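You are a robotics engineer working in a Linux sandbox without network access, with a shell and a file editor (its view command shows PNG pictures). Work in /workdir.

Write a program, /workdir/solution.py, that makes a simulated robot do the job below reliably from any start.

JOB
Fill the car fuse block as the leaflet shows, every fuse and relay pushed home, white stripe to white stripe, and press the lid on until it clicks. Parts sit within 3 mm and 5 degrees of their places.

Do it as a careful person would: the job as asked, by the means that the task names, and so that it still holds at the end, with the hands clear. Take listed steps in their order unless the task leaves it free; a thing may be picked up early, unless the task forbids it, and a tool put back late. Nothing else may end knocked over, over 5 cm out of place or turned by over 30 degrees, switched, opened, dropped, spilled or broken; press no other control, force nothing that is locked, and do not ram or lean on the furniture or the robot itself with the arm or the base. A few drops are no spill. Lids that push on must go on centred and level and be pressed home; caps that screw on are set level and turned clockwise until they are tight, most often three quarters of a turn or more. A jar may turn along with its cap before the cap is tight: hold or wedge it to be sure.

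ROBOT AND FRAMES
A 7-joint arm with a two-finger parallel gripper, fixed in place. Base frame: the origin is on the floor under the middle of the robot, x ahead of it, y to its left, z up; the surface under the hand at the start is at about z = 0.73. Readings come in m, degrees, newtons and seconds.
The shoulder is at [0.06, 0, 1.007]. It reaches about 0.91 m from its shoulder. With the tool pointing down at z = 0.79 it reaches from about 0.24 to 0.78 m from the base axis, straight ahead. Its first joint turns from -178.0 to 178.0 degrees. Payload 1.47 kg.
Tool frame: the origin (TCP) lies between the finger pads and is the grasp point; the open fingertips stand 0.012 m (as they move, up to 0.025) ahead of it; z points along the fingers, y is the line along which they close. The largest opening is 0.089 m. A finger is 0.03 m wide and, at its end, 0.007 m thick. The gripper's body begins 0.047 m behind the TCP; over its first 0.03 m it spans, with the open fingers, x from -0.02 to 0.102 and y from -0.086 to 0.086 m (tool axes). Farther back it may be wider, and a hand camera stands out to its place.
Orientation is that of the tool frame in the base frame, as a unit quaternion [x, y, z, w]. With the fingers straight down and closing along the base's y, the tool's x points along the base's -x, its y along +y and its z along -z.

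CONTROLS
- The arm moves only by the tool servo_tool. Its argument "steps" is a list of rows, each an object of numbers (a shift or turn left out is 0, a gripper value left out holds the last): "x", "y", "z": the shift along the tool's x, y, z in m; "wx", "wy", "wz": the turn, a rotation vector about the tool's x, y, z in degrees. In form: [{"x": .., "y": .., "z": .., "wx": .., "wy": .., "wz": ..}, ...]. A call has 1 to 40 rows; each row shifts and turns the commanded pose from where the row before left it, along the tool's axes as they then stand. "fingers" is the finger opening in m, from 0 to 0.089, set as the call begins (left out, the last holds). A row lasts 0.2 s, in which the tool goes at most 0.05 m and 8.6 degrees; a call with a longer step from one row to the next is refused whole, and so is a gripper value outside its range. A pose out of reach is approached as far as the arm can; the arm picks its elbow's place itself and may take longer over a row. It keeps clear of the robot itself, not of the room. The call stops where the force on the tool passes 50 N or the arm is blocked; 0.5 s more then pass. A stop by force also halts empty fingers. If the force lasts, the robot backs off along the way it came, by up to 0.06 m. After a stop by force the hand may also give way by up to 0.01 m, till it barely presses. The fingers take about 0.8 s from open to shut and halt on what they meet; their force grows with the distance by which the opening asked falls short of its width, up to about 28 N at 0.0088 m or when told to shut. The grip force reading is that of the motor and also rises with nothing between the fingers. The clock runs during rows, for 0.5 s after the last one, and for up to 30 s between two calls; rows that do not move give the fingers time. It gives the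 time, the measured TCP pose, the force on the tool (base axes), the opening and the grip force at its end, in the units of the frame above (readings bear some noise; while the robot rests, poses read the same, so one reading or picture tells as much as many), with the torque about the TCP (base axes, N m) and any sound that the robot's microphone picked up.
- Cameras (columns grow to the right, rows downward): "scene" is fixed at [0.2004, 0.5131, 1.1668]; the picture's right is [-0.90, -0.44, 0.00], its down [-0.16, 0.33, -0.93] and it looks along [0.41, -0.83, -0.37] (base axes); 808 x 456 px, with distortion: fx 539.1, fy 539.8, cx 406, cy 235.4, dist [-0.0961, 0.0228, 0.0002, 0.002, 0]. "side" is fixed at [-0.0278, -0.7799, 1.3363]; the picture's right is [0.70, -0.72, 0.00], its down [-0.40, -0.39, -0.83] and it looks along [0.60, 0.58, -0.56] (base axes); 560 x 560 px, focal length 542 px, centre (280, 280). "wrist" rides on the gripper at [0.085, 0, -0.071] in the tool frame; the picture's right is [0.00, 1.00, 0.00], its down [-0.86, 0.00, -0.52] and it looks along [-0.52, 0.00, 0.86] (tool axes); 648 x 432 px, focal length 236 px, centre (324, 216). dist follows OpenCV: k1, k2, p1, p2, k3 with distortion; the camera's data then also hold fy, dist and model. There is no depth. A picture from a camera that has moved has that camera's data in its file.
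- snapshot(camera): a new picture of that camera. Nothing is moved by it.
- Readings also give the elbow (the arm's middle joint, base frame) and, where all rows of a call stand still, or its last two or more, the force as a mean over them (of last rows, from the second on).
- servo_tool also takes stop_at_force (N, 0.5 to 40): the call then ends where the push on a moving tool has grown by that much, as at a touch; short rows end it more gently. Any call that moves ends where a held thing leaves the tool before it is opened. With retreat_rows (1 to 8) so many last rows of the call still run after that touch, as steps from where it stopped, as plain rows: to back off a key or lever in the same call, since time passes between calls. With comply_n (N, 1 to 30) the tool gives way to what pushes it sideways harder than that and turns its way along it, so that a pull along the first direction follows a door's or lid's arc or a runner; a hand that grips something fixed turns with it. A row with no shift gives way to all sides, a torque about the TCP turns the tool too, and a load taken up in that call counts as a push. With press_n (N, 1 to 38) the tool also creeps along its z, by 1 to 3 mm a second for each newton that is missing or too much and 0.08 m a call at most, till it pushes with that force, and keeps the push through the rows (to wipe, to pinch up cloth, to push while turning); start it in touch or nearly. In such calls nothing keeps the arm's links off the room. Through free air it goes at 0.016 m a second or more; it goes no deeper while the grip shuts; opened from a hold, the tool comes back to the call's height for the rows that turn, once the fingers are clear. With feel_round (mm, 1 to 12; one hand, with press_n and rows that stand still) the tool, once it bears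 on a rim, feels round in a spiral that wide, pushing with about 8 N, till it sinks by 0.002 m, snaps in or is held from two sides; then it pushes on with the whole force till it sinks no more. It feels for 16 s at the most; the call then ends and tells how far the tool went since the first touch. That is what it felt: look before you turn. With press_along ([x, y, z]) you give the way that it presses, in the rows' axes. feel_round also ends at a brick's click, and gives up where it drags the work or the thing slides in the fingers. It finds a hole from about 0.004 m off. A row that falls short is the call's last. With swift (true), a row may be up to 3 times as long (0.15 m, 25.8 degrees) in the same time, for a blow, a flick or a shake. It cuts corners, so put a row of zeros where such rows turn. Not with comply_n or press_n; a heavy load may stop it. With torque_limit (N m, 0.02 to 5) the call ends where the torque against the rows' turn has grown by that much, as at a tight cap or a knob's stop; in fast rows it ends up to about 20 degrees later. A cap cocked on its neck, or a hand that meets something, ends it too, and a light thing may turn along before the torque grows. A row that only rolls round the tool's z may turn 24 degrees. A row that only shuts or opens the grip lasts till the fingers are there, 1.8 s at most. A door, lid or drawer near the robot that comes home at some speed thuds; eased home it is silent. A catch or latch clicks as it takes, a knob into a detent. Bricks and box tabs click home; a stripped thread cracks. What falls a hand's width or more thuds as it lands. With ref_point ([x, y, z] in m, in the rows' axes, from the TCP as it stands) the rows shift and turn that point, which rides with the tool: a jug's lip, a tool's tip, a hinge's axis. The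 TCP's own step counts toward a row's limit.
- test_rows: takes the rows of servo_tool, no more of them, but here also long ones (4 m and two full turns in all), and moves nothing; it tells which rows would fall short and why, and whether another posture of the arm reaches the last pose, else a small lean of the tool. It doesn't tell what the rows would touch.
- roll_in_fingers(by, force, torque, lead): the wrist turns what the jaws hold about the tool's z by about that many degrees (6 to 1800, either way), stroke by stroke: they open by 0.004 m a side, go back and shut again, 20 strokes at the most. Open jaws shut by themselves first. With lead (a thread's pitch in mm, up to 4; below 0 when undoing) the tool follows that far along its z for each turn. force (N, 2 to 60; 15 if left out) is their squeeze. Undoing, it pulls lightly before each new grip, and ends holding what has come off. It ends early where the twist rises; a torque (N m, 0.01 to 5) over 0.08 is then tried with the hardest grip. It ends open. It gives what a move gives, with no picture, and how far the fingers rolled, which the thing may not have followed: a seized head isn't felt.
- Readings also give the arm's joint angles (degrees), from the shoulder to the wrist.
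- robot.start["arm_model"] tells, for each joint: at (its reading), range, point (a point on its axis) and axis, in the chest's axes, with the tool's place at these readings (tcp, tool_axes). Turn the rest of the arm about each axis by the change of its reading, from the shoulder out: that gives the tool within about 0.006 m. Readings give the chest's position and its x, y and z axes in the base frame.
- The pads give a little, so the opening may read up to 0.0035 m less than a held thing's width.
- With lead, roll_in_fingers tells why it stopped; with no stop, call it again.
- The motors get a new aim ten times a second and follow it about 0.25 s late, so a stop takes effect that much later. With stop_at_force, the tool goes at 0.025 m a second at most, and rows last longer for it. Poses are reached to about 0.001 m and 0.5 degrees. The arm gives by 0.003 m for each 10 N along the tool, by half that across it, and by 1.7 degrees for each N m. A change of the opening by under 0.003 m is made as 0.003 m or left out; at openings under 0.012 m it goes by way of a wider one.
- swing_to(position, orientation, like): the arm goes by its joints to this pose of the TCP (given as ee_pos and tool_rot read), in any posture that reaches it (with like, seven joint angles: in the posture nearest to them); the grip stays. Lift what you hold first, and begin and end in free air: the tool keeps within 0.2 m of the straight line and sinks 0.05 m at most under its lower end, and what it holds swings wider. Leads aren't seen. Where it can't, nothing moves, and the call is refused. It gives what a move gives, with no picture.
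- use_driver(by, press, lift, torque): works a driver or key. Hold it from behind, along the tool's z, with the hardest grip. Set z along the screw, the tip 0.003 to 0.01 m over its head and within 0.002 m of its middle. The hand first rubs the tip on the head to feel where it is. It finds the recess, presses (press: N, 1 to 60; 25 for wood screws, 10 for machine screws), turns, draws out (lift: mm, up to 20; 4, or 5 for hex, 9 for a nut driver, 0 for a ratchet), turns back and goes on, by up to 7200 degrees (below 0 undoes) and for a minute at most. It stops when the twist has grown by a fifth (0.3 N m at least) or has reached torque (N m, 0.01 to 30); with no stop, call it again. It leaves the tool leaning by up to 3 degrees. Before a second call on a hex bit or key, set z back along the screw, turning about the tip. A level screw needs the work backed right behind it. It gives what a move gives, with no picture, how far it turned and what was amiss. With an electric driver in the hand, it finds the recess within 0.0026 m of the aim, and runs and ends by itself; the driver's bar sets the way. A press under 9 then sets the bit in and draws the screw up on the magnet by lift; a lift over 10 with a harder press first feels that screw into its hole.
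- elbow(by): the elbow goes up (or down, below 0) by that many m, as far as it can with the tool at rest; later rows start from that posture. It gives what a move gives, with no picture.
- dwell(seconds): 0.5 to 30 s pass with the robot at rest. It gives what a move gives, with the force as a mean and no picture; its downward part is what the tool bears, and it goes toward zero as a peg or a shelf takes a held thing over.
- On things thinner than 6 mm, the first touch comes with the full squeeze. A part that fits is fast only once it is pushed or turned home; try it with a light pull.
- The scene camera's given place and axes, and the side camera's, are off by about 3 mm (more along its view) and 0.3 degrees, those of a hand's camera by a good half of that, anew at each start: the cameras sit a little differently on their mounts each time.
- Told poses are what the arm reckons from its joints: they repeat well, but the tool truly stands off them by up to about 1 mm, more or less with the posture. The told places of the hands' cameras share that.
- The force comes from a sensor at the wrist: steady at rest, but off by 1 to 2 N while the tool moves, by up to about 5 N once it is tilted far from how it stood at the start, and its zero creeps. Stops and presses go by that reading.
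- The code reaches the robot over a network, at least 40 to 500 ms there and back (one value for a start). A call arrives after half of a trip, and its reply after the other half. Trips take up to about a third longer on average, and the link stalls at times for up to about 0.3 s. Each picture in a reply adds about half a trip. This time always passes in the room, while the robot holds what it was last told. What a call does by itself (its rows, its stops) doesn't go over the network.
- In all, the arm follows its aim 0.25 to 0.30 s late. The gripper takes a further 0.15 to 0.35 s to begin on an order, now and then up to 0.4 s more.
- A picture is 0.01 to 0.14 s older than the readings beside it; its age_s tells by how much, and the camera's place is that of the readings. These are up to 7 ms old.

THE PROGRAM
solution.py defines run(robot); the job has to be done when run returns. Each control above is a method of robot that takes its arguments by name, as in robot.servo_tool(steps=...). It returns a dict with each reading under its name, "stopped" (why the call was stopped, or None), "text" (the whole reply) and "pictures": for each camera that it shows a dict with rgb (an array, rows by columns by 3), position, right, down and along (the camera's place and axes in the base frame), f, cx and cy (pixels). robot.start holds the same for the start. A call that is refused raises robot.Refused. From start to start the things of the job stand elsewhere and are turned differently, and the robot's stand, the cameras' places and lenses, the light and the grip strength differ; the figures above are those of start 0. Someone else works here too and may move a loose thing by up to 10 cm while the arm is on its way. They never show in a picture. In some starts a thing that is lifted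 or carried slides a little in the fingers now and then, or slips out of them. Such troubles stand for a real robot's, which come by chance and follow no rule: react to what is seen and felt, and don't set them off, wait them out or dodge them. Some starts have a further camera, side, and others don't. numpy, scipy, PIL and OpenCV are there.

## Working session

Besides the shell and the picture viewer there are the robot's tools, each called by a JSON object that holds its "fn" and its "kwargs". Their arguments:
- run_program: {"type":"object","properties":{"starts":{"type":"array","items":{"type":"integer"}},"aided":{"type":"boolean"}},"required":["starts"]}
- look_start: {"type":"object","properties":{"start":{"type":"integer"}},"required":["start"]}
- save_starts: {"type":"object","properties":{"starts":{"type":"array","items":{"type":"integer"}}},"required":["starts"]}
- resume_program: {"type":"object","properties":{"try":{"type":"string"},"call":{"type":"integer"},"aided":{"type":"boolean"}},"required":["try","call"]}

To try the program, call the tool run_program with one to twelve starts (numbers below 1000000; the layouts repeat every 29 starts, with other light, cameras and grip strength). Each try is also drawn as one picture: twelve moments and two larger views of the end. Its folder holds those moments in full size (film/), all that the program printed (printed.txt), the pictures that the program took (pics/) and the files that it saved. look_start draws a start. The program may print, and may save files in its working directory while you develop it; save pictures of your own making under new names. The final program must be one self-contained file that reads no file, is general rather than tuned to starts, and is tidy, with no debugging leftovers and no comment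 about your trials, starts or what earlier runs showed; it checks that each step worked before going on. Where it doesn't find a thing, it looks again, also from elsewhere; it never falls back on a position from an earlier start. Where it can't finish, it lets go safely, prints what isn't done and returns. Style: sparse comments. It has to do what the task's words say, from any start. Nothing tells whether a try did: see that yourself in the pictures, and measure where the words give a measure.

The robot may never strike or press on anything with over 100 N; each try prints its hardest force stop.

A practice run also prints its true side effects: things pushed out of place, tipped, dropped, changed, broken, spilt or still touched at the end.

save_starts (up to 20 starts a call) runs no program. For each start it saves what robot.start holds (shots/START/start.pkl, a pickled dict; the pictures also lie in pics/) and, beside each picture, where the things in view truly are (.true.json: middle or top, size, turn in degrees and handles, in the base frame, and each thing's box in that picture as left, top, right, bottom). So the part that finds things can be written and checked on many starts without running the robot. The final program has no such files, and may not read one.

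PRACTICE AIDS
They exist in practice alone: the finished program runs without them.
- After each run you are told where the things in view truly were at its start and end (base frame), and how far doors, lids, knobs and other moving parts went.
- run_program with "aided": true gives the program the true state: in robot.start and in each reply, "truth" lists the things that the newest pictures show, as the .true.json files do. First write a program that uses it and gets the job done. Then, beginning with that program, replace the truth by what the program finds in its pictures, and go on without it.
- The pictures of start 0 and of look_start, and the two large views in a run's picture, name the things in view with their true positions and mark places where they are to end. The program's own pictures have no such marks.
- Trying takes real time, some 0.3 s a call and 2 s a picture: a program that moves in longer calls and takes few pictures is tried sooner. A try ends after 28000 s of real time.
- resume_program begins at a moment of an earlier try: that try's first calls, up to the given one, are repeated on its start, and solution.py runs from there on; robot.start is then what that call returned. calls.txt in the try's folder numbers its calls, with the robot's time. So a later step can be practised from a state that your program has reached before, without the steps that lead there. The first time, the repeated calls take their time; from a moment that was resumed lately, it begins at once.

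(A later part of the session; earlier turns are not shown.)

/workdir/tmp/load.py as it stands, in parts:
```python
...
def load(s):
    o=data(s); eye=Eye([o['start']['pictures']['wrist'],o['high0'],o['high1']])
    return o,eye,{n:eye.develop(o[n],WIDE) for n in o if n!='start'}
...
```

{"fn": "run_program", "kwargs": {"starts": [1111,2222,3336,4444,5555,6672,7775,8891,9999,12345,23453,34561]}}

```text
start 1111: the program ran to its end; ended at 1480 s after 849 calls; force stops 3, the hardest at 59 N; side effects: none; picture: runs/054_start1111/film.png
truly, at the start (base frame, m): car fuse block middle [0.507, -0.292, 0.75], turned 1.0 degrees; green maxi fuse middle [0.662, 0.026, 0.743], turned 108.0 degrees; red maxi fuse middle [0.743, 0.035, 0.734], turned 39.0 degrees; yellow maxi fuse middle [0.495, 0.094, 0.738], turned -97.0 degrees; orange maxi fuse middle [0.605, 0.015, 0.743], turned -175.0 degrees; yellow maxi fuse middle [0.668, -0.063, 0.743], turned -13.0 degrees; orange maxi fuse middle [0.735, -0.095, 0.734], turned -45.0 degrees; blue maxi fuse middle [0.588, -0.122, 0.734], turned -144.0 degrees; green maxi fuse middle [0.549, 0.029, 0.75], turned 90.0 degrees; grey cube relay middle [0.554, 0.13, 0.744], turned 43.0 degrees; black cube relay middle [0.649, 0.12, 0.744], turned -34.0 degrees; black cube relay middle [0.713, 0.11, 0.744], turned -9.0 degrees; purple cube relay middle [0.489, -0.02, 0.746], turned 178.0 degrees; fuse block lid middle [0.609, -0.519, 0.758], turned 63.0 degrees; fuse and relay board middle [0.607, -0.002, 0.742], turned -90.0 degrees
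truly, at the end (base frame, m): car fuse block middle [0.507, -0.292, 0.75], turned 1.0 degrees; green maxi fuse middle [0.444, -0.298, 0.775], turned -179.0 degrees; red maxi fuse middle [0.486, -0.297, 0.775], turned 1.0 degrees; yellow maxi fuse middle [0.528, -0.296, 0.775], turned -179.0 degrees; orange maxi fuse middle [0.487, -0.33, 0.775], turned -179.0 degrees; yellow maxi fuse middle [0.445, -0.331, 0.775], turned -179.0 degrees; orange maxi fuse middle [0.57, -0.295, 0.775], turned 1.0 degrees; blue maxi fuse middle [0.529, -0.329, 0.775], turned 1.0 degrees; green maxi fuse middle [0.571, -0.328, 0.775], turned -179.0 degrees; grey cube relay middle [0.443, -0.257, 0.777], turned -179.0 degrees; black cube relay middle [0.485, -0.256, 0.777], turned -178.0 degrees; black cube relay middle [0.527, -0.255, 0.777], turned -178.0 degrees; purple cube relay middle [0.569, -0.254, 0.777], turned -179.0 degrees; fuse block lid middle [0.507, -0.292, 0.79], turned 1.0 degrees; fuse and relay board middle [0.602, -0.002, 0.742], turned -90.0 degrees

start 2222: the program ran to its end; ended at 1755 s after 801 calls; force stops 0; side effects: none; picture: runs/054_start2222/film.png
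truly, at the start (base frame, m): car fuse block middle [0.328, 0.518, 0.75], turned 134.0 degrees; green maxi fuse middle [0.215, 0.734, 0.734], turned 73.0 degrees; red maxi fuse middle [-0.025, 0.67, 0.734], turned 177.0 degrees; yellow maxi fuse middle [0.088, 0.661, 0.747], turned -124.0 degrees; orange maxi fuse middle [0.177, 0.555, 0.742], turned 100.0 degrees; yellow maxi fuse middle [0.184, 0.484, 0.738], turned 125.0 degrees; orange maxi fuse middle [0.001, 0.572, 0.734], turned 177.0 degrees; blue maxi fuse middle [0.191, 0.611, 0.741], turned 136.0 degrees; green maxi fuse middle [0.083, 0.477, 0.734], turned 106.0 degrees; grey cube relay middle [0.146, 0.735, 0.744], turned 177.0 degrees; black cube relay middle [0.04, 0.523, 0.761], turned -90.0 degrees; black cube relay middle [-0.021, 0.622, 0.744], turned -101.0 degrees; purple cube relay middle [0.04, 0.579, 0.761], turned 90.0 degrees; fuse block lid middle [0.54, 0.492, 0.758], turned -92.0 degrees; fuse and relay board middle [0.102, 0.607, 0.742], turned 0.0 degrees
truly, at the end (base frame, m): car fuse block middle [0.328, 0.518, 0.75], turned 134.0 degrees; green maxi fuse middle [0.311, 0.589, 0.774], turned 134.0 degrees; red maxi fuse middle [0.347, 0.506, 0.775], turned -46.0 degrees; yellow maxi fuse middle [0.399, 0.5, 0.775], turned -46.0 degrees; orange maxi fuse middle [0.288, 0.566, 0.775], turned 134.0 degrees; yellow maxi fuse middle [0.317, 0.536, 0.775], turned 134.0 degrees; orange maxi fuse middle [0.37, 0.53, 0.775], turned 134.0 degrees; blue maxi fuse middle [0.341, 0.559, 0.775], turned 134.0 degrees; green maxi fuse middle [0.376, 0.476, 0.775], turned -46.0 degrees; grey cube relay middle [0.347, 0.448, 0.777], turned -46.0 degrees; black cube relay middle [0.288,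 0.508, 0.777], turned -46.0 degrees; black cube relay middle [0.317, 0.478, 0.777], turned -46.0 degrees; purple cube relay middle [0.258, 0.538, 0.777], turned -46.0 degrees; fuse block lid middle [0.328, 0.518, 0.79], turned -46.0 degrees; fuse and relay board middle [0.103, 0.605, 0.742], turned 0.0 degrees; fuse block leaflet middle [0.351, 0.901, 0.863], turned -11.0 degrees

start 3336: the program ran to its end; ended at 1249 s after 747 calls; force stops 1, the hardest at 50 N; side effects: none; picture: runs/054_start3336/film.png
truly, at the start (base frame, m): car fuse block middle [0.538, -0.177, 0.75], turned 36.0 degrees; green maxi fuse middle [0.548, -0.014, 0.743], turned 167.0 degrees; red maxi fuse middle [0.614, -0.045, 0.738], turned 9.0 degrees; yellow maxi fuse middle [0.72, 0.026, 0.738], turned 91.0 degrees; orange maxi fuse middle [0.511, -0.022, 0.756], turned 99.0 degrees; yellow maxi fuse middle [0.588, 0.163, 0.734], turned 126.0 degrees; orange maxi fuse middle [0.725, -0.005, 0.74], turned -11.0 degrees; blue maxi fuse middle [0.706, 0.167, 0.734], turned -100.0 degrees; green maxi fuse middle [0.64, 0.095, 0.758], turned 75.0 degrees; grey cube relay middle [0.531, 0.161, 0.744], turned 25.0 degrees; black cube relay middle [0.469, 0.034, 0.748], turned 179.0 degrees; black cube relay middle [0.714, -0.083, 0.744], turned 132.0 degrees; purple cube relay middle [0.662, 0.003, 0.753], turned -12.0 degrees; fuse block lid middle [0.585, -0.425, 0.758], turned -88.0 degrees; fuse and relay board middle [0.607, 0.048, 0.742], turned -90.0 degrees
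truly, at the end (base frame, m): car fuse block middle [0.538, -0.177, 0.75], turned 36.0 degrees; green maxi fuse middle [0.611, -0.17, 0.775], turned -144.0 degrees; red maxi fuse middle [0.524, -0.193, 0.775], turned 36.0 degrees; yellow maxi fuse middle [0.51, -0.245, 0.775], turned -144.0 degrees; orange maxi fuse middle [0.592, -0.144, 0.775], turned -144.0 degrees; yellow maxi fuse middle [0.558, -0.168, 0.775], turned -144.0 degrees; orange maxi fuse middle [0.544, -0.22, 0.774], turned -144.0 degrees; blue maxi fuse middle [0.577, -0.195, 0.776], turned -144.0 degrees; green maxi fuse middle [0.49, -0.218, 0.775], turned -144.0 degrees; grey cube relay middle [0.466, -0.185, 0.777], turned -144.0 degrees; black cube relay middle [0.5, -0.16, 0.777], turned -144.0 degrees; black cube relay middle [0.534, -0.135, 0.777], turned -144.0 degrees; purple cube relay middle [0.567, -0.11, 0.777], turned -144.0 degrees; fuse block lid middle [0.538, -0.177, 0.79], turned 36.0 degrees; fuse and relay board middle [0.602, 0.048, 0.742], turned -92.0 degrees; fuse block leaflet middle [0.89, -0.139, 0.863], turned -90.0 degrees

start 4444: the program ran to its end; ended at 1358 s after 797 calls; force stops 0; side effects: none; picture: runs/054_start4444/film.png
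truly, at the start (base frame, m): car fuse block middle [0.683, 0.18, 0.75], turned -69.0 degrees; green maxi fuse middle [0.509, 0.611, 0.734], turned -21.0 degrees; red maxi fuse middle [0.624, 0.407, 0.737], turned -16.0 degrees; yellow maxi fuse middle [0.576, 0.533, 0.737], turned -9.0 degrees; orange maxi fuse middle [0.491, 0.442, 0.743], turned 30.0 degrees; yellow maxi fuse middle [0.461, 0.392, 0.743], turned -49.0 degrees; orange maxi fuse middle [0.61, 0.491, 0.738], turned 36.0 degrees; blue maxi fuse middle [0.502, 0.288, 0.738], turned -49.0 degrees; green maxi fuse middle [0.585, 0.356, 0.734], turned 13.0 degrees; grey cube relay middle [0.477, 0.491, 0.761], turned 135.0 degrees; black cube relay middle [0.368, 0.44, 0.744], turned 29.0 degrees; black cube relay middle [0.414, 0.512, 0.744], turned -102.0 degrees; purple cube relay middle [0.48, 0.564, 0.744], turned -169.0 degrees; fuse block lid middle [0.893, 0.009, 0.758], turned 63.0 degrees; fuse and relay board middle [0.501, 0.428, 0.742], turned -45.0 degrees
truly, at the end (base frame, m): car fuse block middle [0.683, 0.18, 0.75], turned -69.0 degrees; green maxi fuse middle [0.656, 0.237, 0.774], turned -69.0 degrees; red maxi fuse middle [0.671, 0.198, 0.774], turned 111.0 degrees; yellow maxi fuse middle [0.686, 0.158, 0.775], turned 111.0 degrees; orange maxi fuse middle [0.701, 0.119, 0.774], turned 111.0 degrees; yellow maxi fuse middle [0.625, 0.225, 0.775], turned 111.0 degrees; orange maxi fuse middle [0.64, 0.186, 0.774], turned 111.0 degrees; blue maxi fuse middle [0.655, 0.147, 0.774], turned -69.0 degrees; green maxi fuse middle [0.67, 0.107, 0.775], turned 111.0 degrees; grey cube relay middle [0.695, 0.251, 0.777], turned 111.0 degrees; black cube relay middle [0.709, 0.212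, 0.777], turned 111.0 degrees; black cube relay middle [0.724, 0.173, 0.777], turned 111.0 degrees; purple cube relay middle [0.739, 0.133, 0.777], turned 111.0 degrees; fuse block lid middle [0.683, 0.18, 0.79], turned 111.0 degrees; fuse and relay board middle [0.5, 0.425, 0.742], turned -45.0 degrees; fuse block leaflet middle [0.792, 0.561, 0.863], turned -47.0 degrees

start 5555: the program ran to its end; ended at 1589 s after 820 calls; force stops 1, the hardest at 50 N; side effects: none; picture: runs/054_start5555/film.png
truly, at the start (base frame, m): car fuse block middle [0.556, 0.195, 0.75], turned -119.0 degrees; green maxi fuse middle [0.514, 0.34, 0.743], turned 37.0 degrees; red maxi fuse middle [0.453, 0.545, 0.734], turned -166.0 degrees; yellow maxi fuse middle [0.373, 0.363, 0.734], turned 141.0 degrees; orange maxi fuse middle [0.641, 0.463, 0.734], turned 66.0 degrees; yellow maxi fuse middle [0.424, 0.506, 0.734], turned -141.0 degrees; orange maxi fuse middle [0.63, 0.404, 0.738], turned -94.0 degrees; blue maxi fuse middle [0.493, 0.291, 0.741], turned 50.0 degrees; green maxi fuse middle [0.49, 0.639, 0.734], turned -60.0 degrees; grey cube relay middle [0.559, 0.546, 0.744], turned 0.0 degrees; black cube relay middle [0.534, 0.395, 0.753], turned 106.0 degrees; black cube relay middle [0.613, 0.501, 0.744], turned 141.0 degrees; purple cube relay middle [0.346, 0.439, 0.744], turned -180.0 degrees; fuse block lid middle [0.831, 0.142, 0.758], turned -38.0 degrees
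truly, at the end (base frame, m): car fuse block middle [0.556, 0.195, 0.75], turned -119.0 degrees; green maxi fuse middle [0.492, 0.158, 0.775], turned -119.0 degrees; red maxi fuse middle [0.562, 0.216, 0.775], turned 61.0 degrees; yellow maxi fuse middle [0.553, 0.268, 0.775], turned 61.0 degrees; orange maxi fuse middle [0.533, 0.232, 0.775], turned -119.0 degrees; yellow maxi fuse middle [0.541, 0.179, 0.775], turned -119.0 degrees; orange maxi fuse middle [0.521, 0.142, 0.775], turned -119.0 degrees; blue maxi fuse middle [0.512, 0.195, 0.775], turned 61.0 degrees; green maxi fuse middle [0.582, 0.252, 0.775], turned 61.0 degrees; grey cube relay middle [0.618, 0.233, 0.777], turned 61.0 degrees; black cube relay middle [0.597, 0.196, 0.777], turned 61.0 degrees; black cube relay middle [0.577, 0.159, 0.777], turned 61.0 degrees; purple cube relay middle [0.557, 0.123, 0.777], turned 60.0 degrees; fuse block lid middle [0.556, 0.195, 0.79], turned 61.0 degrees; fuse and relay board middle [0.492, 0.421, 0.742], turned -47.0 degrees

start 6672: the program ran to its end; ended at 2045 s after 1084 calls; force stops 2, the hardest at 56 N; side effects: none; picture: runs/054_start6672/film.png
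truly, at the start (base frame, m): car fuse block middle [0.673, 0.161, 0.75], turned 60.0 degrees; green maxi fuse middle [0.611, 0.4, 0.743], turned 25.0 degrees; red maxi fuse middle [0.484, 0.372, 0.743], turned 34.0 degrees; yellow maxi fuse middle [0.66, 0.359, 0.735], turned 15.0 degrees; orange maxi fuse middle [0.7, 0.385, 0.734], turned 82.0 degrees; yellow maxi fuse middle [0.367, 0.41, 0.734], turned -2.0 degrees; orange maxi fuse middle [0.471, 0.289, 0.74], turned 2.0 degrees; blue maxi fuse middle [0.568, 0.468, 0.751], turned -135.0 degrees; green maxi fuse middle [0.634, 0.336, 0.734], turned -72.0 degrees; grey cube relay middle [0.444, 0.491, 0.744], turned 69.0 degrees; black cube relay middle [0.432, 0.431, 0.744], turned 128.0 degrees; black cube relay middle [0.529, 0.534, 0.744], turned -84.0 degrees; purple cube relay middle [0.665, 0.446, 0.749], turned 0.0 degrees; fuse block lid middle [0.92, 0.054, 0.758], turned 133.0 degrees
truly, at the end (base frame, m): car fuse block middle [0.673, 0.161, 0.75], turned 60.0 degrees; green maxi fuse middle [0.737, 0.197, 0.775], turned 60.0 degrees; red maxi fuse middle [0.667, 0.14, 0.775], turned 60.0 degrees; yellow maxi fuse middle [0.675, 0.087, 0.775], turned 60.0 degrees; orange maxi fuse middle [0.696, 0.124, 0.775], turned -120.0 degrees; yellow maxi fuse middle [0.688, 0.177, 0.775], turned 60.0 degrees; orange maxi fuse middle [0.709, 0.213, 0.775], turned -120.0 degrees; blue maxi fuse middle [0.716, 0.16, 0.775], turned -120.0 degrees; green maxi fuse middle [0.646, 0.104, 0.775], turned 60.0 degrees; grey cube relay middle [0.611, 0.125, 0.777], turned -120.0 degrees; black cube relay middle [0.631, 0.161, 0.777], turned -120.0 degrees; black cube relay middle [0.652, 0.197, 0.777], turned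 -120.0 degrees; purple cube relay middle [0.673, 0.234, 0.777], turned -120.0 degrees; fuse block lid middle [0.673, 0.161, 0.79], turned -120.0 degrees; fuse and relay board middle [0.534, 0.394, 0.742], turned -47.0 degrees; fuse block leaflet middle [0.941, 0.409, 0.863], turned -35.0 degrees

start 7775: the program ran to its end; ended at 1608 s after 795 calls; force stops 1, the hardest at 50 N; side effects: none; picture: runs/054_start7775/film.png
truly, at the start (base frame, m): car fuse block middle [0.637, 0.306, 0.75], turned 89.0 degrees; green maxi fuse middle [0.453, 0.47, 0.743], turned -137.0 degrees; red maxi fuse middle [0.551, 0.537, 0.738], turned 135.0 degrees; yellow maxi fuse middle [0.445, 0.584, 0.738], turned -40.0 degrees; orange maxi fuse middle [0.503, 0.599, 0.737], turned 157.0 degrees; yellow maxi fuse middle [0.309, 0.455, 0.734], turned -122.0 degrees; orange maxi fuse middle [0.372, 0.522, 0.734], turned 137.0 degrees; blue maxi fuse middle [0.538, 0.402, 0.738], turned 60.0 degrees; green maxi fuse middle [0.418, 0.347, 0.739], turned -128.0 degrees; grey cube relay middle [0.442, 0.527, 0.761], turned 135.0 degrees; black cube relay middle [0.418, 0.43, 0.753], turned 137.0 degrees; black cube relay middle [0.482, 0.566, 0.761], turned 135.0 degrees; purple cube relay middle [0.323, 0.51, 0.744], turned -25.0 degrees; fuse block lid middle [0.841, 0.083, 0.758], turned -70.0 degrees
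truly, at the end (base frame, m): car fuse block middle [0.637, 0.306, 0.75], turned 89.0 degrees; green maxi fuse middle [0.676, 0.369, 0.775], turned 89.0 degrees; red maxi fuse middle [0.642, 0.285, 0.774], turned 89.0 degrees; yellow maxi fuse middle [0.674, 0.242, 0.775], turned 89.0 degrees; orange maxi fuse middle [0.643, 0.369, 0.775], turned 89.0 degrees; yellow maxi fuse middle [0.642, 0.327, 0.775], turned -91.0 degrees; orange maxi fuse middle [0.675, 0.284, 0.775], turned -91.0 degrees; blue maxi fuse middle [0.675, 0.326, 0.774], turned -91.0 degrees; green maxi fuse middle [0.641, 0.243, 0.774], turned -91.0 degrees; grey cube relay middle [0.6, 0.244, 0.777], turned -91.0 degrees; black cube relay middle [0.601, 0.328, 0.777], turned -91.0 degrees; black cube relay middle [0.601, 0.286, 0.777], turned -91.0 degrees; purple cube relay middle [0.602, 0.37, 0.777], turned -91.0 degrees; fuse block lid middle [0.637, 0.306, 0.79], turned -91.0 degrees; fuse and relay board middle [0.463, 0.46, 0.742], turned -45.0 degrees; fuse block leaflet middle [0.896, 0.437, 0.863], turned -47.0 degrees

start 8891: the program ran to its end; ended at 1261 s after 730 calls; force stops 0; side effects: none; picture: runs/054_start8891/film.png
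truly, at the start (base frame, m): car fuse block middle [0.58, -0.28, 0.75], turned -90.0 degrees; green maxi fuse middle [0.606, -0.115, 0.743], turned 166.0 degrees; red maxi fuse middle [0.673, 0.057, 0.734], turned 143.0 degrees; yellow maxi fuse middle [0.543, -0.161, 0.734], turned -148.0 degrees; orange maxi fuse middle [0.513, 0.099, 0.734], turned -25.0 degrees; yellow maxi fuse middle [0.561, 0.072, 0.734], turned -6.0 degrees; orange maxi fuse middle [0.724, -0.085, 0.74], turned 31.0 degrees; blue maxi fuse middle [0.551, -0.029, 0.743], turned 87.0 degrees; green maxi fuse middle [0.731, -0.199, 0.734], turned 175.0 degrees; grey cube relay middle [0.641, -0.159, 0.744], turned -23.0 degrees; black cube relay middle [0.478, -0.029, 0.744], turned 78.0 degrees; black cube relay middle [0.602, -0.062, 0.753], turned -90.0 degrees; purple cube relay middle [0.73, 0.083, 0.744], turned 155.0 degrees; fuse block lid middle [0.596, -0.619, 0.758], turned 97.0 degrees; fuse and relay board middle [0.607, -0.052, 0.742], turned -90.0 degrees
truly, at the end (base frame, m): car fuse block middle [0.58, -0.28, 0.75], turned -90.0 degrees; green maxi fuse middle [0.542, -0.343, 0.774], turned 90.0 degrees; red maxi fuse middle [0.575, -0.259, 0.774], turned -90.0 degrees; yellow maxi fuse middle [0.542, -0.217, 0.776], turned 90.0 degrees; orange maxi fuse middle [0.575, -0.343, 0.775], turned 90.0 degrees; yellow maxi fuse middle [0.575, -0.301, 0.775], turned -90.0 degrees; orange maxi fuse middle [0.542, -0.259, 0.775], turned 90.0 degrees; blue maxi fuse middle [0.542, -0.3, 0.775], turned -90.0 degrees; green maxi fuse middle [0.575, -0.217, 0.775], turned -90.0 degrees; grey cube relay middle [0.616, -0.217, 0.777], turned 90.0 degrees; black cube relay middle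 [0.616, -0.259, 0.777], turned 90.0 degrees; black cube relay middle [0.616, -0.301, 0.777], turned 90.0 degrees; purple cube relay middle [0.616, -0.343, 0.777], turned 90.0 degrees; fuse block lid middle [0.58, -0.28, 0.79], turned 90.0 degrees; fuse and relay board middle [0.607, -0.051, 0.742], turned -90.0 degrees; fuse block leaflet middle [0.924, -0.233, 0.863], turned -94.0 degrees

start 9999: the program ran to its end; ended at 1453 s after 835 calls; force stops 0; side effects: none; picture: runs/054_start9999/film.png
truly, at the start (base frame, m): car fuse block middle [0.396, 0.535, 0.75], turned 74.0 degrees; green maxi fuse middle [0.266, 0.699, 0.734], turned 120.0 degrees; red maxi fuse middle [0.211, 0.659, 0.743], turned 89.0 degrees; yellow maxi fuse middle [0.102, 0.743, 0.734], turned 8.0 degrees; orange maxi fuse middle [0.116, 0.635, 0.751], turned -90.0 degrees; yellow maxi fuse middle [0.086, 0.475, 0.734], turned 102.0 degrees; orange maxi fuse middle [0.255, 0.633, 0.734], turned 7.0 degrees; blue maxi fuse middle [0.178, 0.66, 0.743], turned -84.0 degrees; green maxi fuse middle [0.145, 0.726, 0.739], turned 103.0 degrees; grey cube relay middle [0.177, 0.476, 0.746], turned -137.0 degrees; black cube relay middle [0.034, 0.455, 0.748], turned -81.0 degrees; black cube relay middle [0.025, 0.559, 0.744], turned -117.0 degrees; purple cube relay middle [0.02, 0.7, 0.744], turned 160.0 degrees; fuse block lid middle [0.65, 0.62, 0.758], turned 96.0 degrees; fuse and relay board middle [0.152, 0.607, 0.742], turned 0.0 degrees
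truly, at the end (base frame, m): car fuse block middle [0.396, 0.535, 0.75], turned 74.0 degrees; green maxi fuse middle [0.384, 0.473, 0.775], turned 74.0 degrees; red maxi fuse middle [0.395, 0.513, 0.776], turned 74.0 degrees; yellow maxi fuse middle [0.407, 0.553, 0.775], turned 74.0 degrees; orange maxi fuse middle [0.418, 0.594, 0.775], turned -106.0 degrees; yellow maxi fuse middle [0.415, 0.464, 0.775], turned 74.0 degrees; orange maxi fuse middle [0.427, 0.504, 0.775], turned 74.0 degrees; blue maxi fuse middle [0.438, 0.544, 0.775], turned 74.0 degrees; green maxi fuse middle [0.45, 0.585, 0.775], turned 74.0 degrees; grey cube relay middle [0.344, 0.484, 0.777], turned -106.0 degrees; black cube relay middle [0.367, 0.565, 0.777], turned -106.0 degrees; black cube relay middle [0.356, 0.524, 0.777], turned -106.0 degrees; purple cube relay middle [0.379, 0.605, 0.777], turned -106.0 degrees; fuse block lid middle [0.396, 0.535, 0.79], turned 74.0 degrees; fuse and relay board middle [0.153, 0.605, 0.742], turned 0.0 degrees; fuse block leaflet middle [0.267, 0.914, 0.863], turned -1.0 degrees

start 12345: the program ran to its end; ended at 1177 s after 708 calls; force stops 2, the hardest at 51 N; side effects: none; picture: runs/054_start12345/film.png
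truly, at the start (base frame, m): car fuse block middle [0.495, -0.222, 0.75], turned 169.0 degrees; green maxi fuse middle [0.647, 0.117, 0.734], turned -114.0 degrees; red maxi fuse middle [0.622, -0.011, 0.759], turned -180.0 degrees; yellow maxi fuse middle [0.606, 0.104, 0.734], turned -143.0 degrees; orange maxi fuse middle [0.603, -0.075, 0.743], turned 178.0 degrees; yellow maxi fuse middle [0.634, 0.03, 0.751], turned -180.0 degrees; orange maxi fuse middle [0.732, -0.013, 0.734], turned -178.0 degrees; blue maxi fuse middle [0.508, 0.119, 0.734], turned -77.0 degrees; green maxi fuse middle [0.549, -0.033, 0.743], turned 154.0 degrees; grey cube relay middle [0.698, 0.108, 0.744], turned -109.0 degrees; black cube relay middle [0.487, 0.011, 0.749], turned 160.0 degrees; black cube relay middle [0.691, 0.06, 0.761], turned 90.0 degrees; purple cube relay middle [0.564, 0.03, 0.761], turned 3.0 degrees; fuse block lid middle [0.621, -0.433, 0.758], turned 20.0 degrees
truly, at the end (base frame, m): car fuse block middle [0.495, -0.222, 0.75], turned 169.0 degrees; green maxi fuse middle [0.557, -0.229, 0.776], turned 169.0 degrees; red maxi fuse middle [0.516, -0.221, 0.775], turned 169.0 degrees; yellow maxi fuse middle [0.564, -0.197, 0.775], turned 169.0 degrees; orange maxi fuse middle [0.434, -0.204, 0.775], turned -11.0 degrees; yellow maxi fuse middle [0.475, -0.213, 0.775], turned 169.0 degrees; orange maxi fuse middle [0.523, -0.189, 0.775], turned 169.0 degrees; blue maxi fuse middle [0.482, -0.18, 0.775], turned 169.0 degrees; green maxi fuse middle [0.441, -0.172, 0.776], turned 169.0 degrees; grey cube relay middle [0.55, -0.27, 0.777], turned -12.0 degrees; black cube relay middle [0.508, -0.261, 0.777], turned -11.0 degrees; black cube relay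 middle [0.467, -0.253, 0.777], turned -11.0 degrees; purple cube relay middle [0.426, -0.245, 0.777], turned -12.0 degrees; fuse block lid middle [0.495, -0.222, 0.79], turned 169.0 degrees; fuse and relay board middle [0.598, 0.002, 0.742], turned -93.0 degrees

start 23453: the program ran to its end; ended at 1407 s after 778 calls; force stops 1, the hardest at 50 N; side effects: none; picture: runs/054_start23453/film.png
truly, at the start (base frame, m): car fuse block middle [0.301, 0.582, 0.75], turned 73.0 degrees; green maxi fuse middle [-0.008, 0.74, 0.758], turned 125.0 degrees; red maxi fuse middle [0.063, 0.715, 0.743], turned 1.0 degrees; yellow maxi fuse middle [0.035, 0.662, 0.743], turned -77.0 degrees; orange maxi fuse middle [0.028, 0.537, 0.738], turned -126.0 degrees; yellow maxi fuse middle [0.034, 0.601, 0.743], turned -98.0 degrees; orange maxi fuse middle [0.086, 0.656, 0.743], turned -102.0 degrees; blue maxi fuse middle [-0.065, 0.542, 0.734], turned -158.0 degrees; green maxi fuse middle [0.162, 0.525, 0.734], turned -115.0 degrees; grey cube relay middle [0.081, 0.537, 0.75], turned -90.0 degrees; black cube relay middle [-0.054, 0.73, 0.744], turned 97.0 degrees; black cube relay middle [0.165, 0.779, 0.744], turned -104.0 degrees; purple cube relay middle [0.149, 0.67, 0.75], turned 0.0 degrees; fuse block lid middle [0.506, 0.703, 0.758], turned -67.0 degrees; fuse and relay board middle [0.052, 0.657, 0.742], turned 0.0 degrees
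truly, at the end (base frame, m): car fuse block middle [0.301, 0.582, 0.75], turned 73.0 degrees; green maxi fuse middle [0.288, 0.52, 0.775], turned 73.0 degrees; red maxi fuse middle [0.3, 0.561, 0.775], turned -107.0 degrees; yellow maxi fuse middle [0.319, 0.511, 0.775], turned -107.0 degrees; orange maxi fuse middle [0.324, 0.641, 0.775], turned -107.0 degrees; yellow maxi fuse middle [0.312, 0.601, 0.775], turned -107.0 degrees; orange maxi fuse middle [0.332, 0.551, 0.775], turned -107.0 degrees; blue maxi fuse middle [0.344, 0.591, 0.776], turned -107.0 degrees; green maxi fuse middle [0.356, 0.631, 0.775], turned -107.0 degrees; grey cube relay middle [0.249, 0.533, 0.777], turned -107.0 degrees; black cube relay middle [0.261, 0.573, 0.777], turned -107.0 degrees; black cube relay middle [0.273, 0.613, 0.777], turned -107.0 degrees; purple cube relay middle [0.285, 0.653, 0.777], turned -107.0 degrees; fuse block lid middle [0.301, 0.582, 0.79], turned 73.0 degrees; fuse and relay board middle [0.053, 0.657, 0.742], turned 0.0 degrees

start 34561: the program ran to its end; ended at 1185 s after 686 calls; force stops 0; side effects: none; picture: runs/054_start34561/film.png
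truly, at the start (base frame, m): car fuse block middle [0.556, -0.223, 0.75], turned 171.0 degrees; green maxi fuse middle [0.622, -0.106, 0.738], turned 131.0 degrees; red maxi fuse middle [0.486, -0.065, 0.738], turned 180.0 degrees; yellow maxi fuse middle [0.579, 0.13, 0.734], turned -98.0 degrees; orange maxi fuse middle [0.605, -0.006, 0.743], turned 167.0 degrees; yellow maxi fuse middle [0.492, -0.026, 0.74], turned -121.0 degrees; orange maxi fuse middle [0.746, -0.129, 0.734], turned -103.0 degrees; blue maxi fuse middle [0.725, 0.005, 0.738], turned 113.0 degrees; green maxi fuse middle [0.667, -0.011, 0.743], turned -173.0 degrees; grey cube relay middle [0.652, 0.129, 0.744], turned 158.0 degrees; black cube relay middle [0.548, -0.007, 0.753], turned 104.0 degrees; black cube relay middle [0.691, 0.06, 0.761], turned 90.0 degrees; purple cube relay middle [0.542, -0.096, 0.751], turned -90.0 degrees; fuse block lid middle [0.498, -0.464, 0.758], turned -94.0 degrees
truly, at the end (base frame, m): car fuse block middle [0.556, -0.223, 0.75], turned 171.0 degrees; green maxi fuse middle [0.619, -0.228, 0.775], turned -9.0 degrees; red maxi fuse middle [0.577, -0.221, 0.775], turned 171.0 degrees; yellow maxi fuse middle [0.536, -0.215, 0.775], turned 171.0 degrees; orange maxi fuse middle [0.583, -0.189, 0.775], turned 171.0 degrees; yellow maxi fuse middle [0.624, -0.196, 0.775], turned 171.0 degrees; orange maxi fuse middle [0.494, -0.208, 0.775], turned 171.0 degrees; blue maxi fuse middle [0.541, -0.182, 0.775], turned 171.0 degrees; green maxi fuse middle [0.5, -0.175, 0.774], turned 171.0 degrees; grey cube relay middle [0.612, -0.269, 0.777], turned -9.0 degrees; black cube relay middle [0.571, -0.262, 0.777], turned -9.0 degrees; black cube relay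 middle [0.529, -0.255, 0.777], turned -9.0 degrees; purple cube relay middle [0.488, -0.248, 0.777], turned -10.0 degrees; fuse block lid middle [0.556, -0.223, 0.79], turned -9.0 degrees; fuse and relay board middle [0.61, 0.002, 0.742], turned -90.0 degrees; fuse block leaflet middle [0.903, -0.163, 0.863], turned -90.0 degrees
```

```bash
cd /workdir && ls -la solution.py && wc -l solution.py && ls -d runs/054* && d=$(ls -d runs/054* | head -1) && ls $d && head -c 2500 $d/calls.txt && for d in runs/054*; do echo "$d: calls $(wc -l < $d/calls.txt) printed $(wc -c < $d/printed.txt)"; done
```

```text
-rw-r--r-- 1 agent agent 97005 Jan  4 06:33 solution.py
1899 solution.py
runs/054_start1111
runs/054_start12345
runs/054_start2222
runs/054_start23453
runs/054_start3336
runs/054_start34561
runs/054_start4444
runs/054_start5555
runs/054_start6672
runs/054_start7775
runs/054_start8891
runs/054_start9999
calls.txt
film
film.png
pics
printed.txt
solution.py
1 3.4 s swing_to
2 3.5 s snapshot
3 5.5 s swing_to
4 5.6 s snapshot
5 6.9 s swing_to
6 7.0 s snapshot
7 12.7 s swing_to
8 14.1 s swing_to
9 14.2 s snapshot
10 18.2 s swing_to
11 18.3 s snapshot
12 20.6 s swing_to
13 20.7 s snapshot
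14 24.3 s swing_to
15 24.3 s snapshot
16 24.8 s test_rows
17 27.7 s servo_tool
18 27.8 s snapshot
19 28.1 s test_rows
20 30.9 s servo_tool
21 30.9 s snapshot
22 31.0 s test_rows
23 33.8 s servo_tool
24 33.9 s snapshot
25 34.0 s test_rows
26 36.8 s servo_tool
27 36.8 s snapshot
28 37.0 s test_rows
29 39.8 s servo_tool
30 39.8 s snapshot
31 40.0 s test_rows
32 42.7 s servo_tool
33 42.8 s snapshot
34 55.3 s test_rows
35 62.5 s servo_tool
36 62.6 s snapshot
37 67.3 s servo_tool
38 68.7 s servo_tool
39 70.5 s servo_tool
40 70.6 s test_rows
41 74.8 s servo_tool
42 74.9 s snapshot
43 78.5 s servo_tool
44 80.0 s servo_tool
45 81.8 s servo_tool
46 82.2 s test_rows
47 86.5 s servo_tool
48 86.5 s snapshot
49 91.0 s servo_tool
50 92.3 s servo_tool
51 94.1 s servo_tool
52 94.2 s test_rows
53 99.4 s servo_tool
54 99.4 s snapshot
55 101.8 s servo_tool
56 101.9 s snapshot
57 102.7 s servo_tool
58 104.1 s servo_tool
59 105.1 s servo_tool
60 106.1 s servo_tool
61 107.1 s servo_tool
62 108.0 s servo_tool
63 108.8 s servo_tool
64 109.6 s servo_tool
65 110.6 s servo_tool
66 111.7 s servo_tool
67 113.3 s servo_tool
68 113.7 s test_rows
69 117.2 s servo_tool
70 117.3 s snapshot
71 122.3 s servo_tool
72 123.7 s servo_tool
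73 125.4 s servo_tool
74 125.5 s test_rows
75 132.7 s servo_tool
76 132.8 s snapshot
77 136.3 s servo_tool
78 137.5 s servo_tool
79 139.3 s servo_tool
80 139.7 s test_rows
81 142.5 s servo_tool
82 142.6 s snapshot
83 144.1 s servo_tool
84 144.5 s test_rows
85 148.0 s servo_tool
86 148.1 s snapshot
87 151.9 s servo_tool
88 153.3 s servo_tool
89 155.1 s servo_tool
90 155.2 s test_rows
91 160.3 s servo_tool
92 160.4 s snapshot
93 162.8 s servo_tool
94 162.9 s snapshot
95 163.7 s servo_tool
96 165.1 s servo_tool
97 166.1 s servo_tool
98 167.0 s servo_tool
99 168.0 s servo_tool
100 169.0 s servo_tool
101 169.9 s servo_tool
102 171.1 s servo_tool
103 172.5 s servo_tool
104 172.7 s test_rows
105 174.1 s servo_tool
106 175.7 s servo_tool
107 178.0 s servo_tool
108 179.0 s servo_tool
109 180.0 s servo_tool
110 180.9 s servo_tool
111 181.9 s servo_tool
112 183.3 s servo_tool
113 183.6 s test_rows
114 187.7 s servo_tool
115 187.8 s snapshot
116 192.8 s servo_tool
117 194.0 s servo_tool
118 195.8 s servo_tool
119 195.8 s test_rows
120 199.4 s serruns/054_start1111: calls 849 printed 0
runs/054_start12345: calls 708 printed 0
runs/054_start2222: calls 801 printed 0
runs/054_start23453: calls 778 printed 0
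runs/054_start3336: calls 747 printed 0
runs/054_start34561: calls 686 printed 0
runs/054_start4444: calls 797 printed 0
runs/054_start5555: calls 820 printed 0
runs/054_start6672: calls 1084 printed 0
runs/054_start7775: calls 795 printed 0
runs/054_start8891: calls 730 printed 0
runs/054_start9999: calls 828 printed 0
```

```bash
cd /workdir && grep -n "open(\|print(\|truth\|pickle\|imwrite\|import " solution.py; grep -n "#" solution.py | head -60
```

```text
2:import contextlib
3:import copy
4:import itertools
5:import re
6:from collections import Counter, namedtuple
8:import cv2
9:import numpy as np
10:from scipy import ndimage, sparse
11:from scipy.spatial.transform import Rotation
1898:        print(f"Not fitted: {job.undone()} ({reason}).")
17:# ---------------------------------------------------------------- poses
99:# ---------------------------------------------------------------- kinematics
101:POST = np.array([-0.11, 0.17])  # the upright on the robot's own stand
194:# ---------------------------------------------------------------- colours
232:# ---------------------------------------------------------------- shapes (sizes in mm)
380:# ---------------------------------------------------------------- pictures
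589:# ---------------------------------------------------------------- finding things
834:# ---------------------------------------------------------------- planning
1127:# ---------------------------------------------------------------- moving
1344:# ---------------------------------------------------------------- keeping track of the table
1579:# ---------------------------------------------------------------- the job
```

```bash
cd /workdir && for d in runs/054*; do cmp -s $d/solution.py solution.py && s=same || s=DIFF; echo "== $d ($s) end: $(tail -1 $d/calls.txt)"; awk 'NF>4' $d/calls.txt | cut -d' ' -f4- | sed -E 's/[0-9]+(\.[0-9]+)?/N/g' | sort | uniq -c; done
```

```text
== runs/054_start1111 (same) end: 849 1479.9 s servo_tool
== runs/054_start12345 (same) end: 708 1177.4 s servo_tool
== runs/054_start2222 (same) end: 801 1755.1 s servo_tool
== runs/054_start23453 (same) end: 778 1407.2 s servo_tool
== runs/054_start3336 (same) end: 747 1249.2 s servo_tool
== runs/054_start34561 (same) end: 686 1185.3 s servo_tool
== runs/054_start4444 (same) end: 797 1357.6 s servo_tool
== runs/054_start5555 (same) end: 820 1588.8 s servo_tool
== runs/054_start6672 (same) end: 1084 2044.7 s servo_tool
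== runs/054_start7775 (same) end: 795 1607.8 s servo_tool
== runs/054_start8891 (same) end: 730 1261.0 s servo_tool
== runs/054_start9999 (same) end: 828 1453.2 s servo_tool
```

View /workdir/runs/054_start6672/film.png

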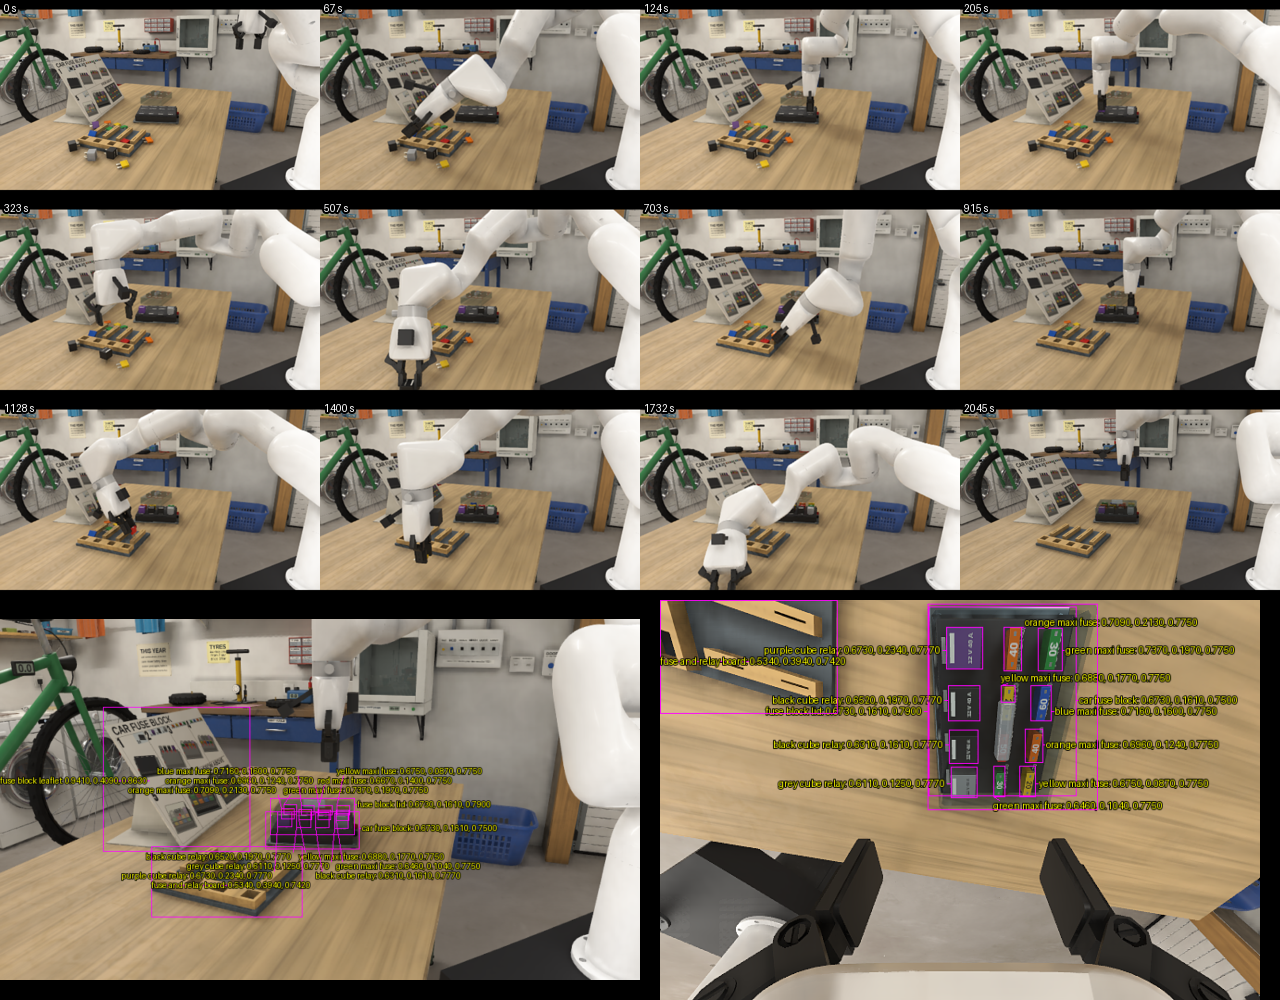

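```bash
cd /workdir && ls shots | tr '\n' ' '; echo; ls shots/2 shots/2/pics; ls runs/054_start6672/pics | head -12; ls runs/054_start6672/film; python3 - <<'E'
import json,glob
f=sorted(glob.glob('/workdir/shots/2/pics/*scene*.true.json'))[0]
t=json.load(open(f))
print(type(t))
L=t if isinstance(t,list) else t.get('things',t)
for x in L:
    if 'leaflet' in str(x): print(x)
E
grep -n -i "leaflet\|LAYOUT\|PLAN =" solution.py | head
```

```text
0 1 10 100010 1001 11 12 13 14 15 16 17 18 19 2 20 200011 2002 21 22 23 24 25 26 27 28 3 300012 3003 4 400013 4004 5 500014 5005 6 600015 6006 7 700016 7007 8 800017 8008 9 900018 90009 950019 999020 
shots/2:
pics
start.pkl

shots/2/pics:
000_scene.json
000_scene.png
000_scene.true.json
000_side.json
000_side.png
000_side.true.json
000_wrist.json
000_wrist.png
000_wrist.true.json
000_scene.json
000_scene.png
000_side.json
000_side.png
000_wrist.json
000_wrist.png
002_wrist.json
002_wrist.png
005_wrist.json
005_wrist.png
007_wrist.json
007_wrist.png
00_0s.png
01_67s.png
02_124s.png
03_205s.png
04_323s.png
05_507s.png
06_703s.png
07_915s.png
08_1128s.png
09_1400s.png
10_1732s.png
11_2045s.png
<class 'dict'>
1:"""Fills the car fuse block as the leaflet shows and presses its lid on."""
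619:    plan = np.full((2 * half + 1,) * 2, TABLE)
626:    masks = [(plan == m, near & (plan != m)) for m in heights]
809:    """Where the table is bare, and how far out it stays clear of tall things such as the leaflet."""
1346:LEAFLET = [(RELAY_ROW, (GREY, BLACK, BLACK, PURPLE)),
1362:        return self.large[FUSE_BLOCK].pose @ pose(np.array([COLUMNS[column], LEAFLET[row][0], BLOCK_TOP]) * MM)
1370:        wanted = Counter(colour for _, colours in LEAFLET for colour in colours)
1374:        """The empty sockets of the row that is next on the leaflet."""
1375:        empty = [place for place in np.ndindex(len(LEAFLET), len(COLUMNS)) if place not in self.seated]
1382:        return [self.socket(row, column) for row, column in self.due() if LEAFLET[row][1][column] == part.colour]
```

```bash
cd /workdir && sed -n 1344,1352p solution.py && python3 - <<'E'
import json,glob,cv2,numpy as np
t=json.load(open('/workdir/shots/2/pics/000_scene.true.json'))
print(list(t.keys())[:20])
def find(o):
    if isinstance(o,dict):
        for k,v in o.items():
            if 'leaflet' in k: return v
        if 'leaflet' in str(o.get('name','')): return o
        for v in o.values():
            r=find(v)
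            if r: return r
    if isinstance(o,list):
        for v in o:
            r=find(v)
            if r: return r
print(find(t))
tiles=[]
for d in sorted(glob.glob('/workdir/runs/054_*')):
    im=cv2.imread(d+'/pics/000_scene.png')
    im=cv2.resize(im,(646,365))
    cv2.putText(im,d.split('start')[-1],(5,355),0,0.8,(0,0,255),2)
    tiles.append(im)
cv2.imwrite('/workdir/leaf054.png',np.vstack([np.hstack(tiles[i:i+3]) for i in range(0,12,3)]))
E
```

```text
# ---------------------------------------------------------------- keeping track of the table

LEAFLET = [(RELAY_ROW, (GREY, BLACK, BLACK, PURPLE)),
           (FUSE_ROWS[0], (GREEN, RED, YELLOW, ORANGE)),
           (FUSE_ROWS[1], (YELLOW, ORANGE, BLUE, GREEN))]
SURE = {FUSE_BLOCK: 0.25, BOARD: 0.25, LID: 0.16}
STILL_THERE = {FUSE_BLOCK: 0.42, BOARD: 0.47, LID: 0.14}


['time_s', 'things']
None
```

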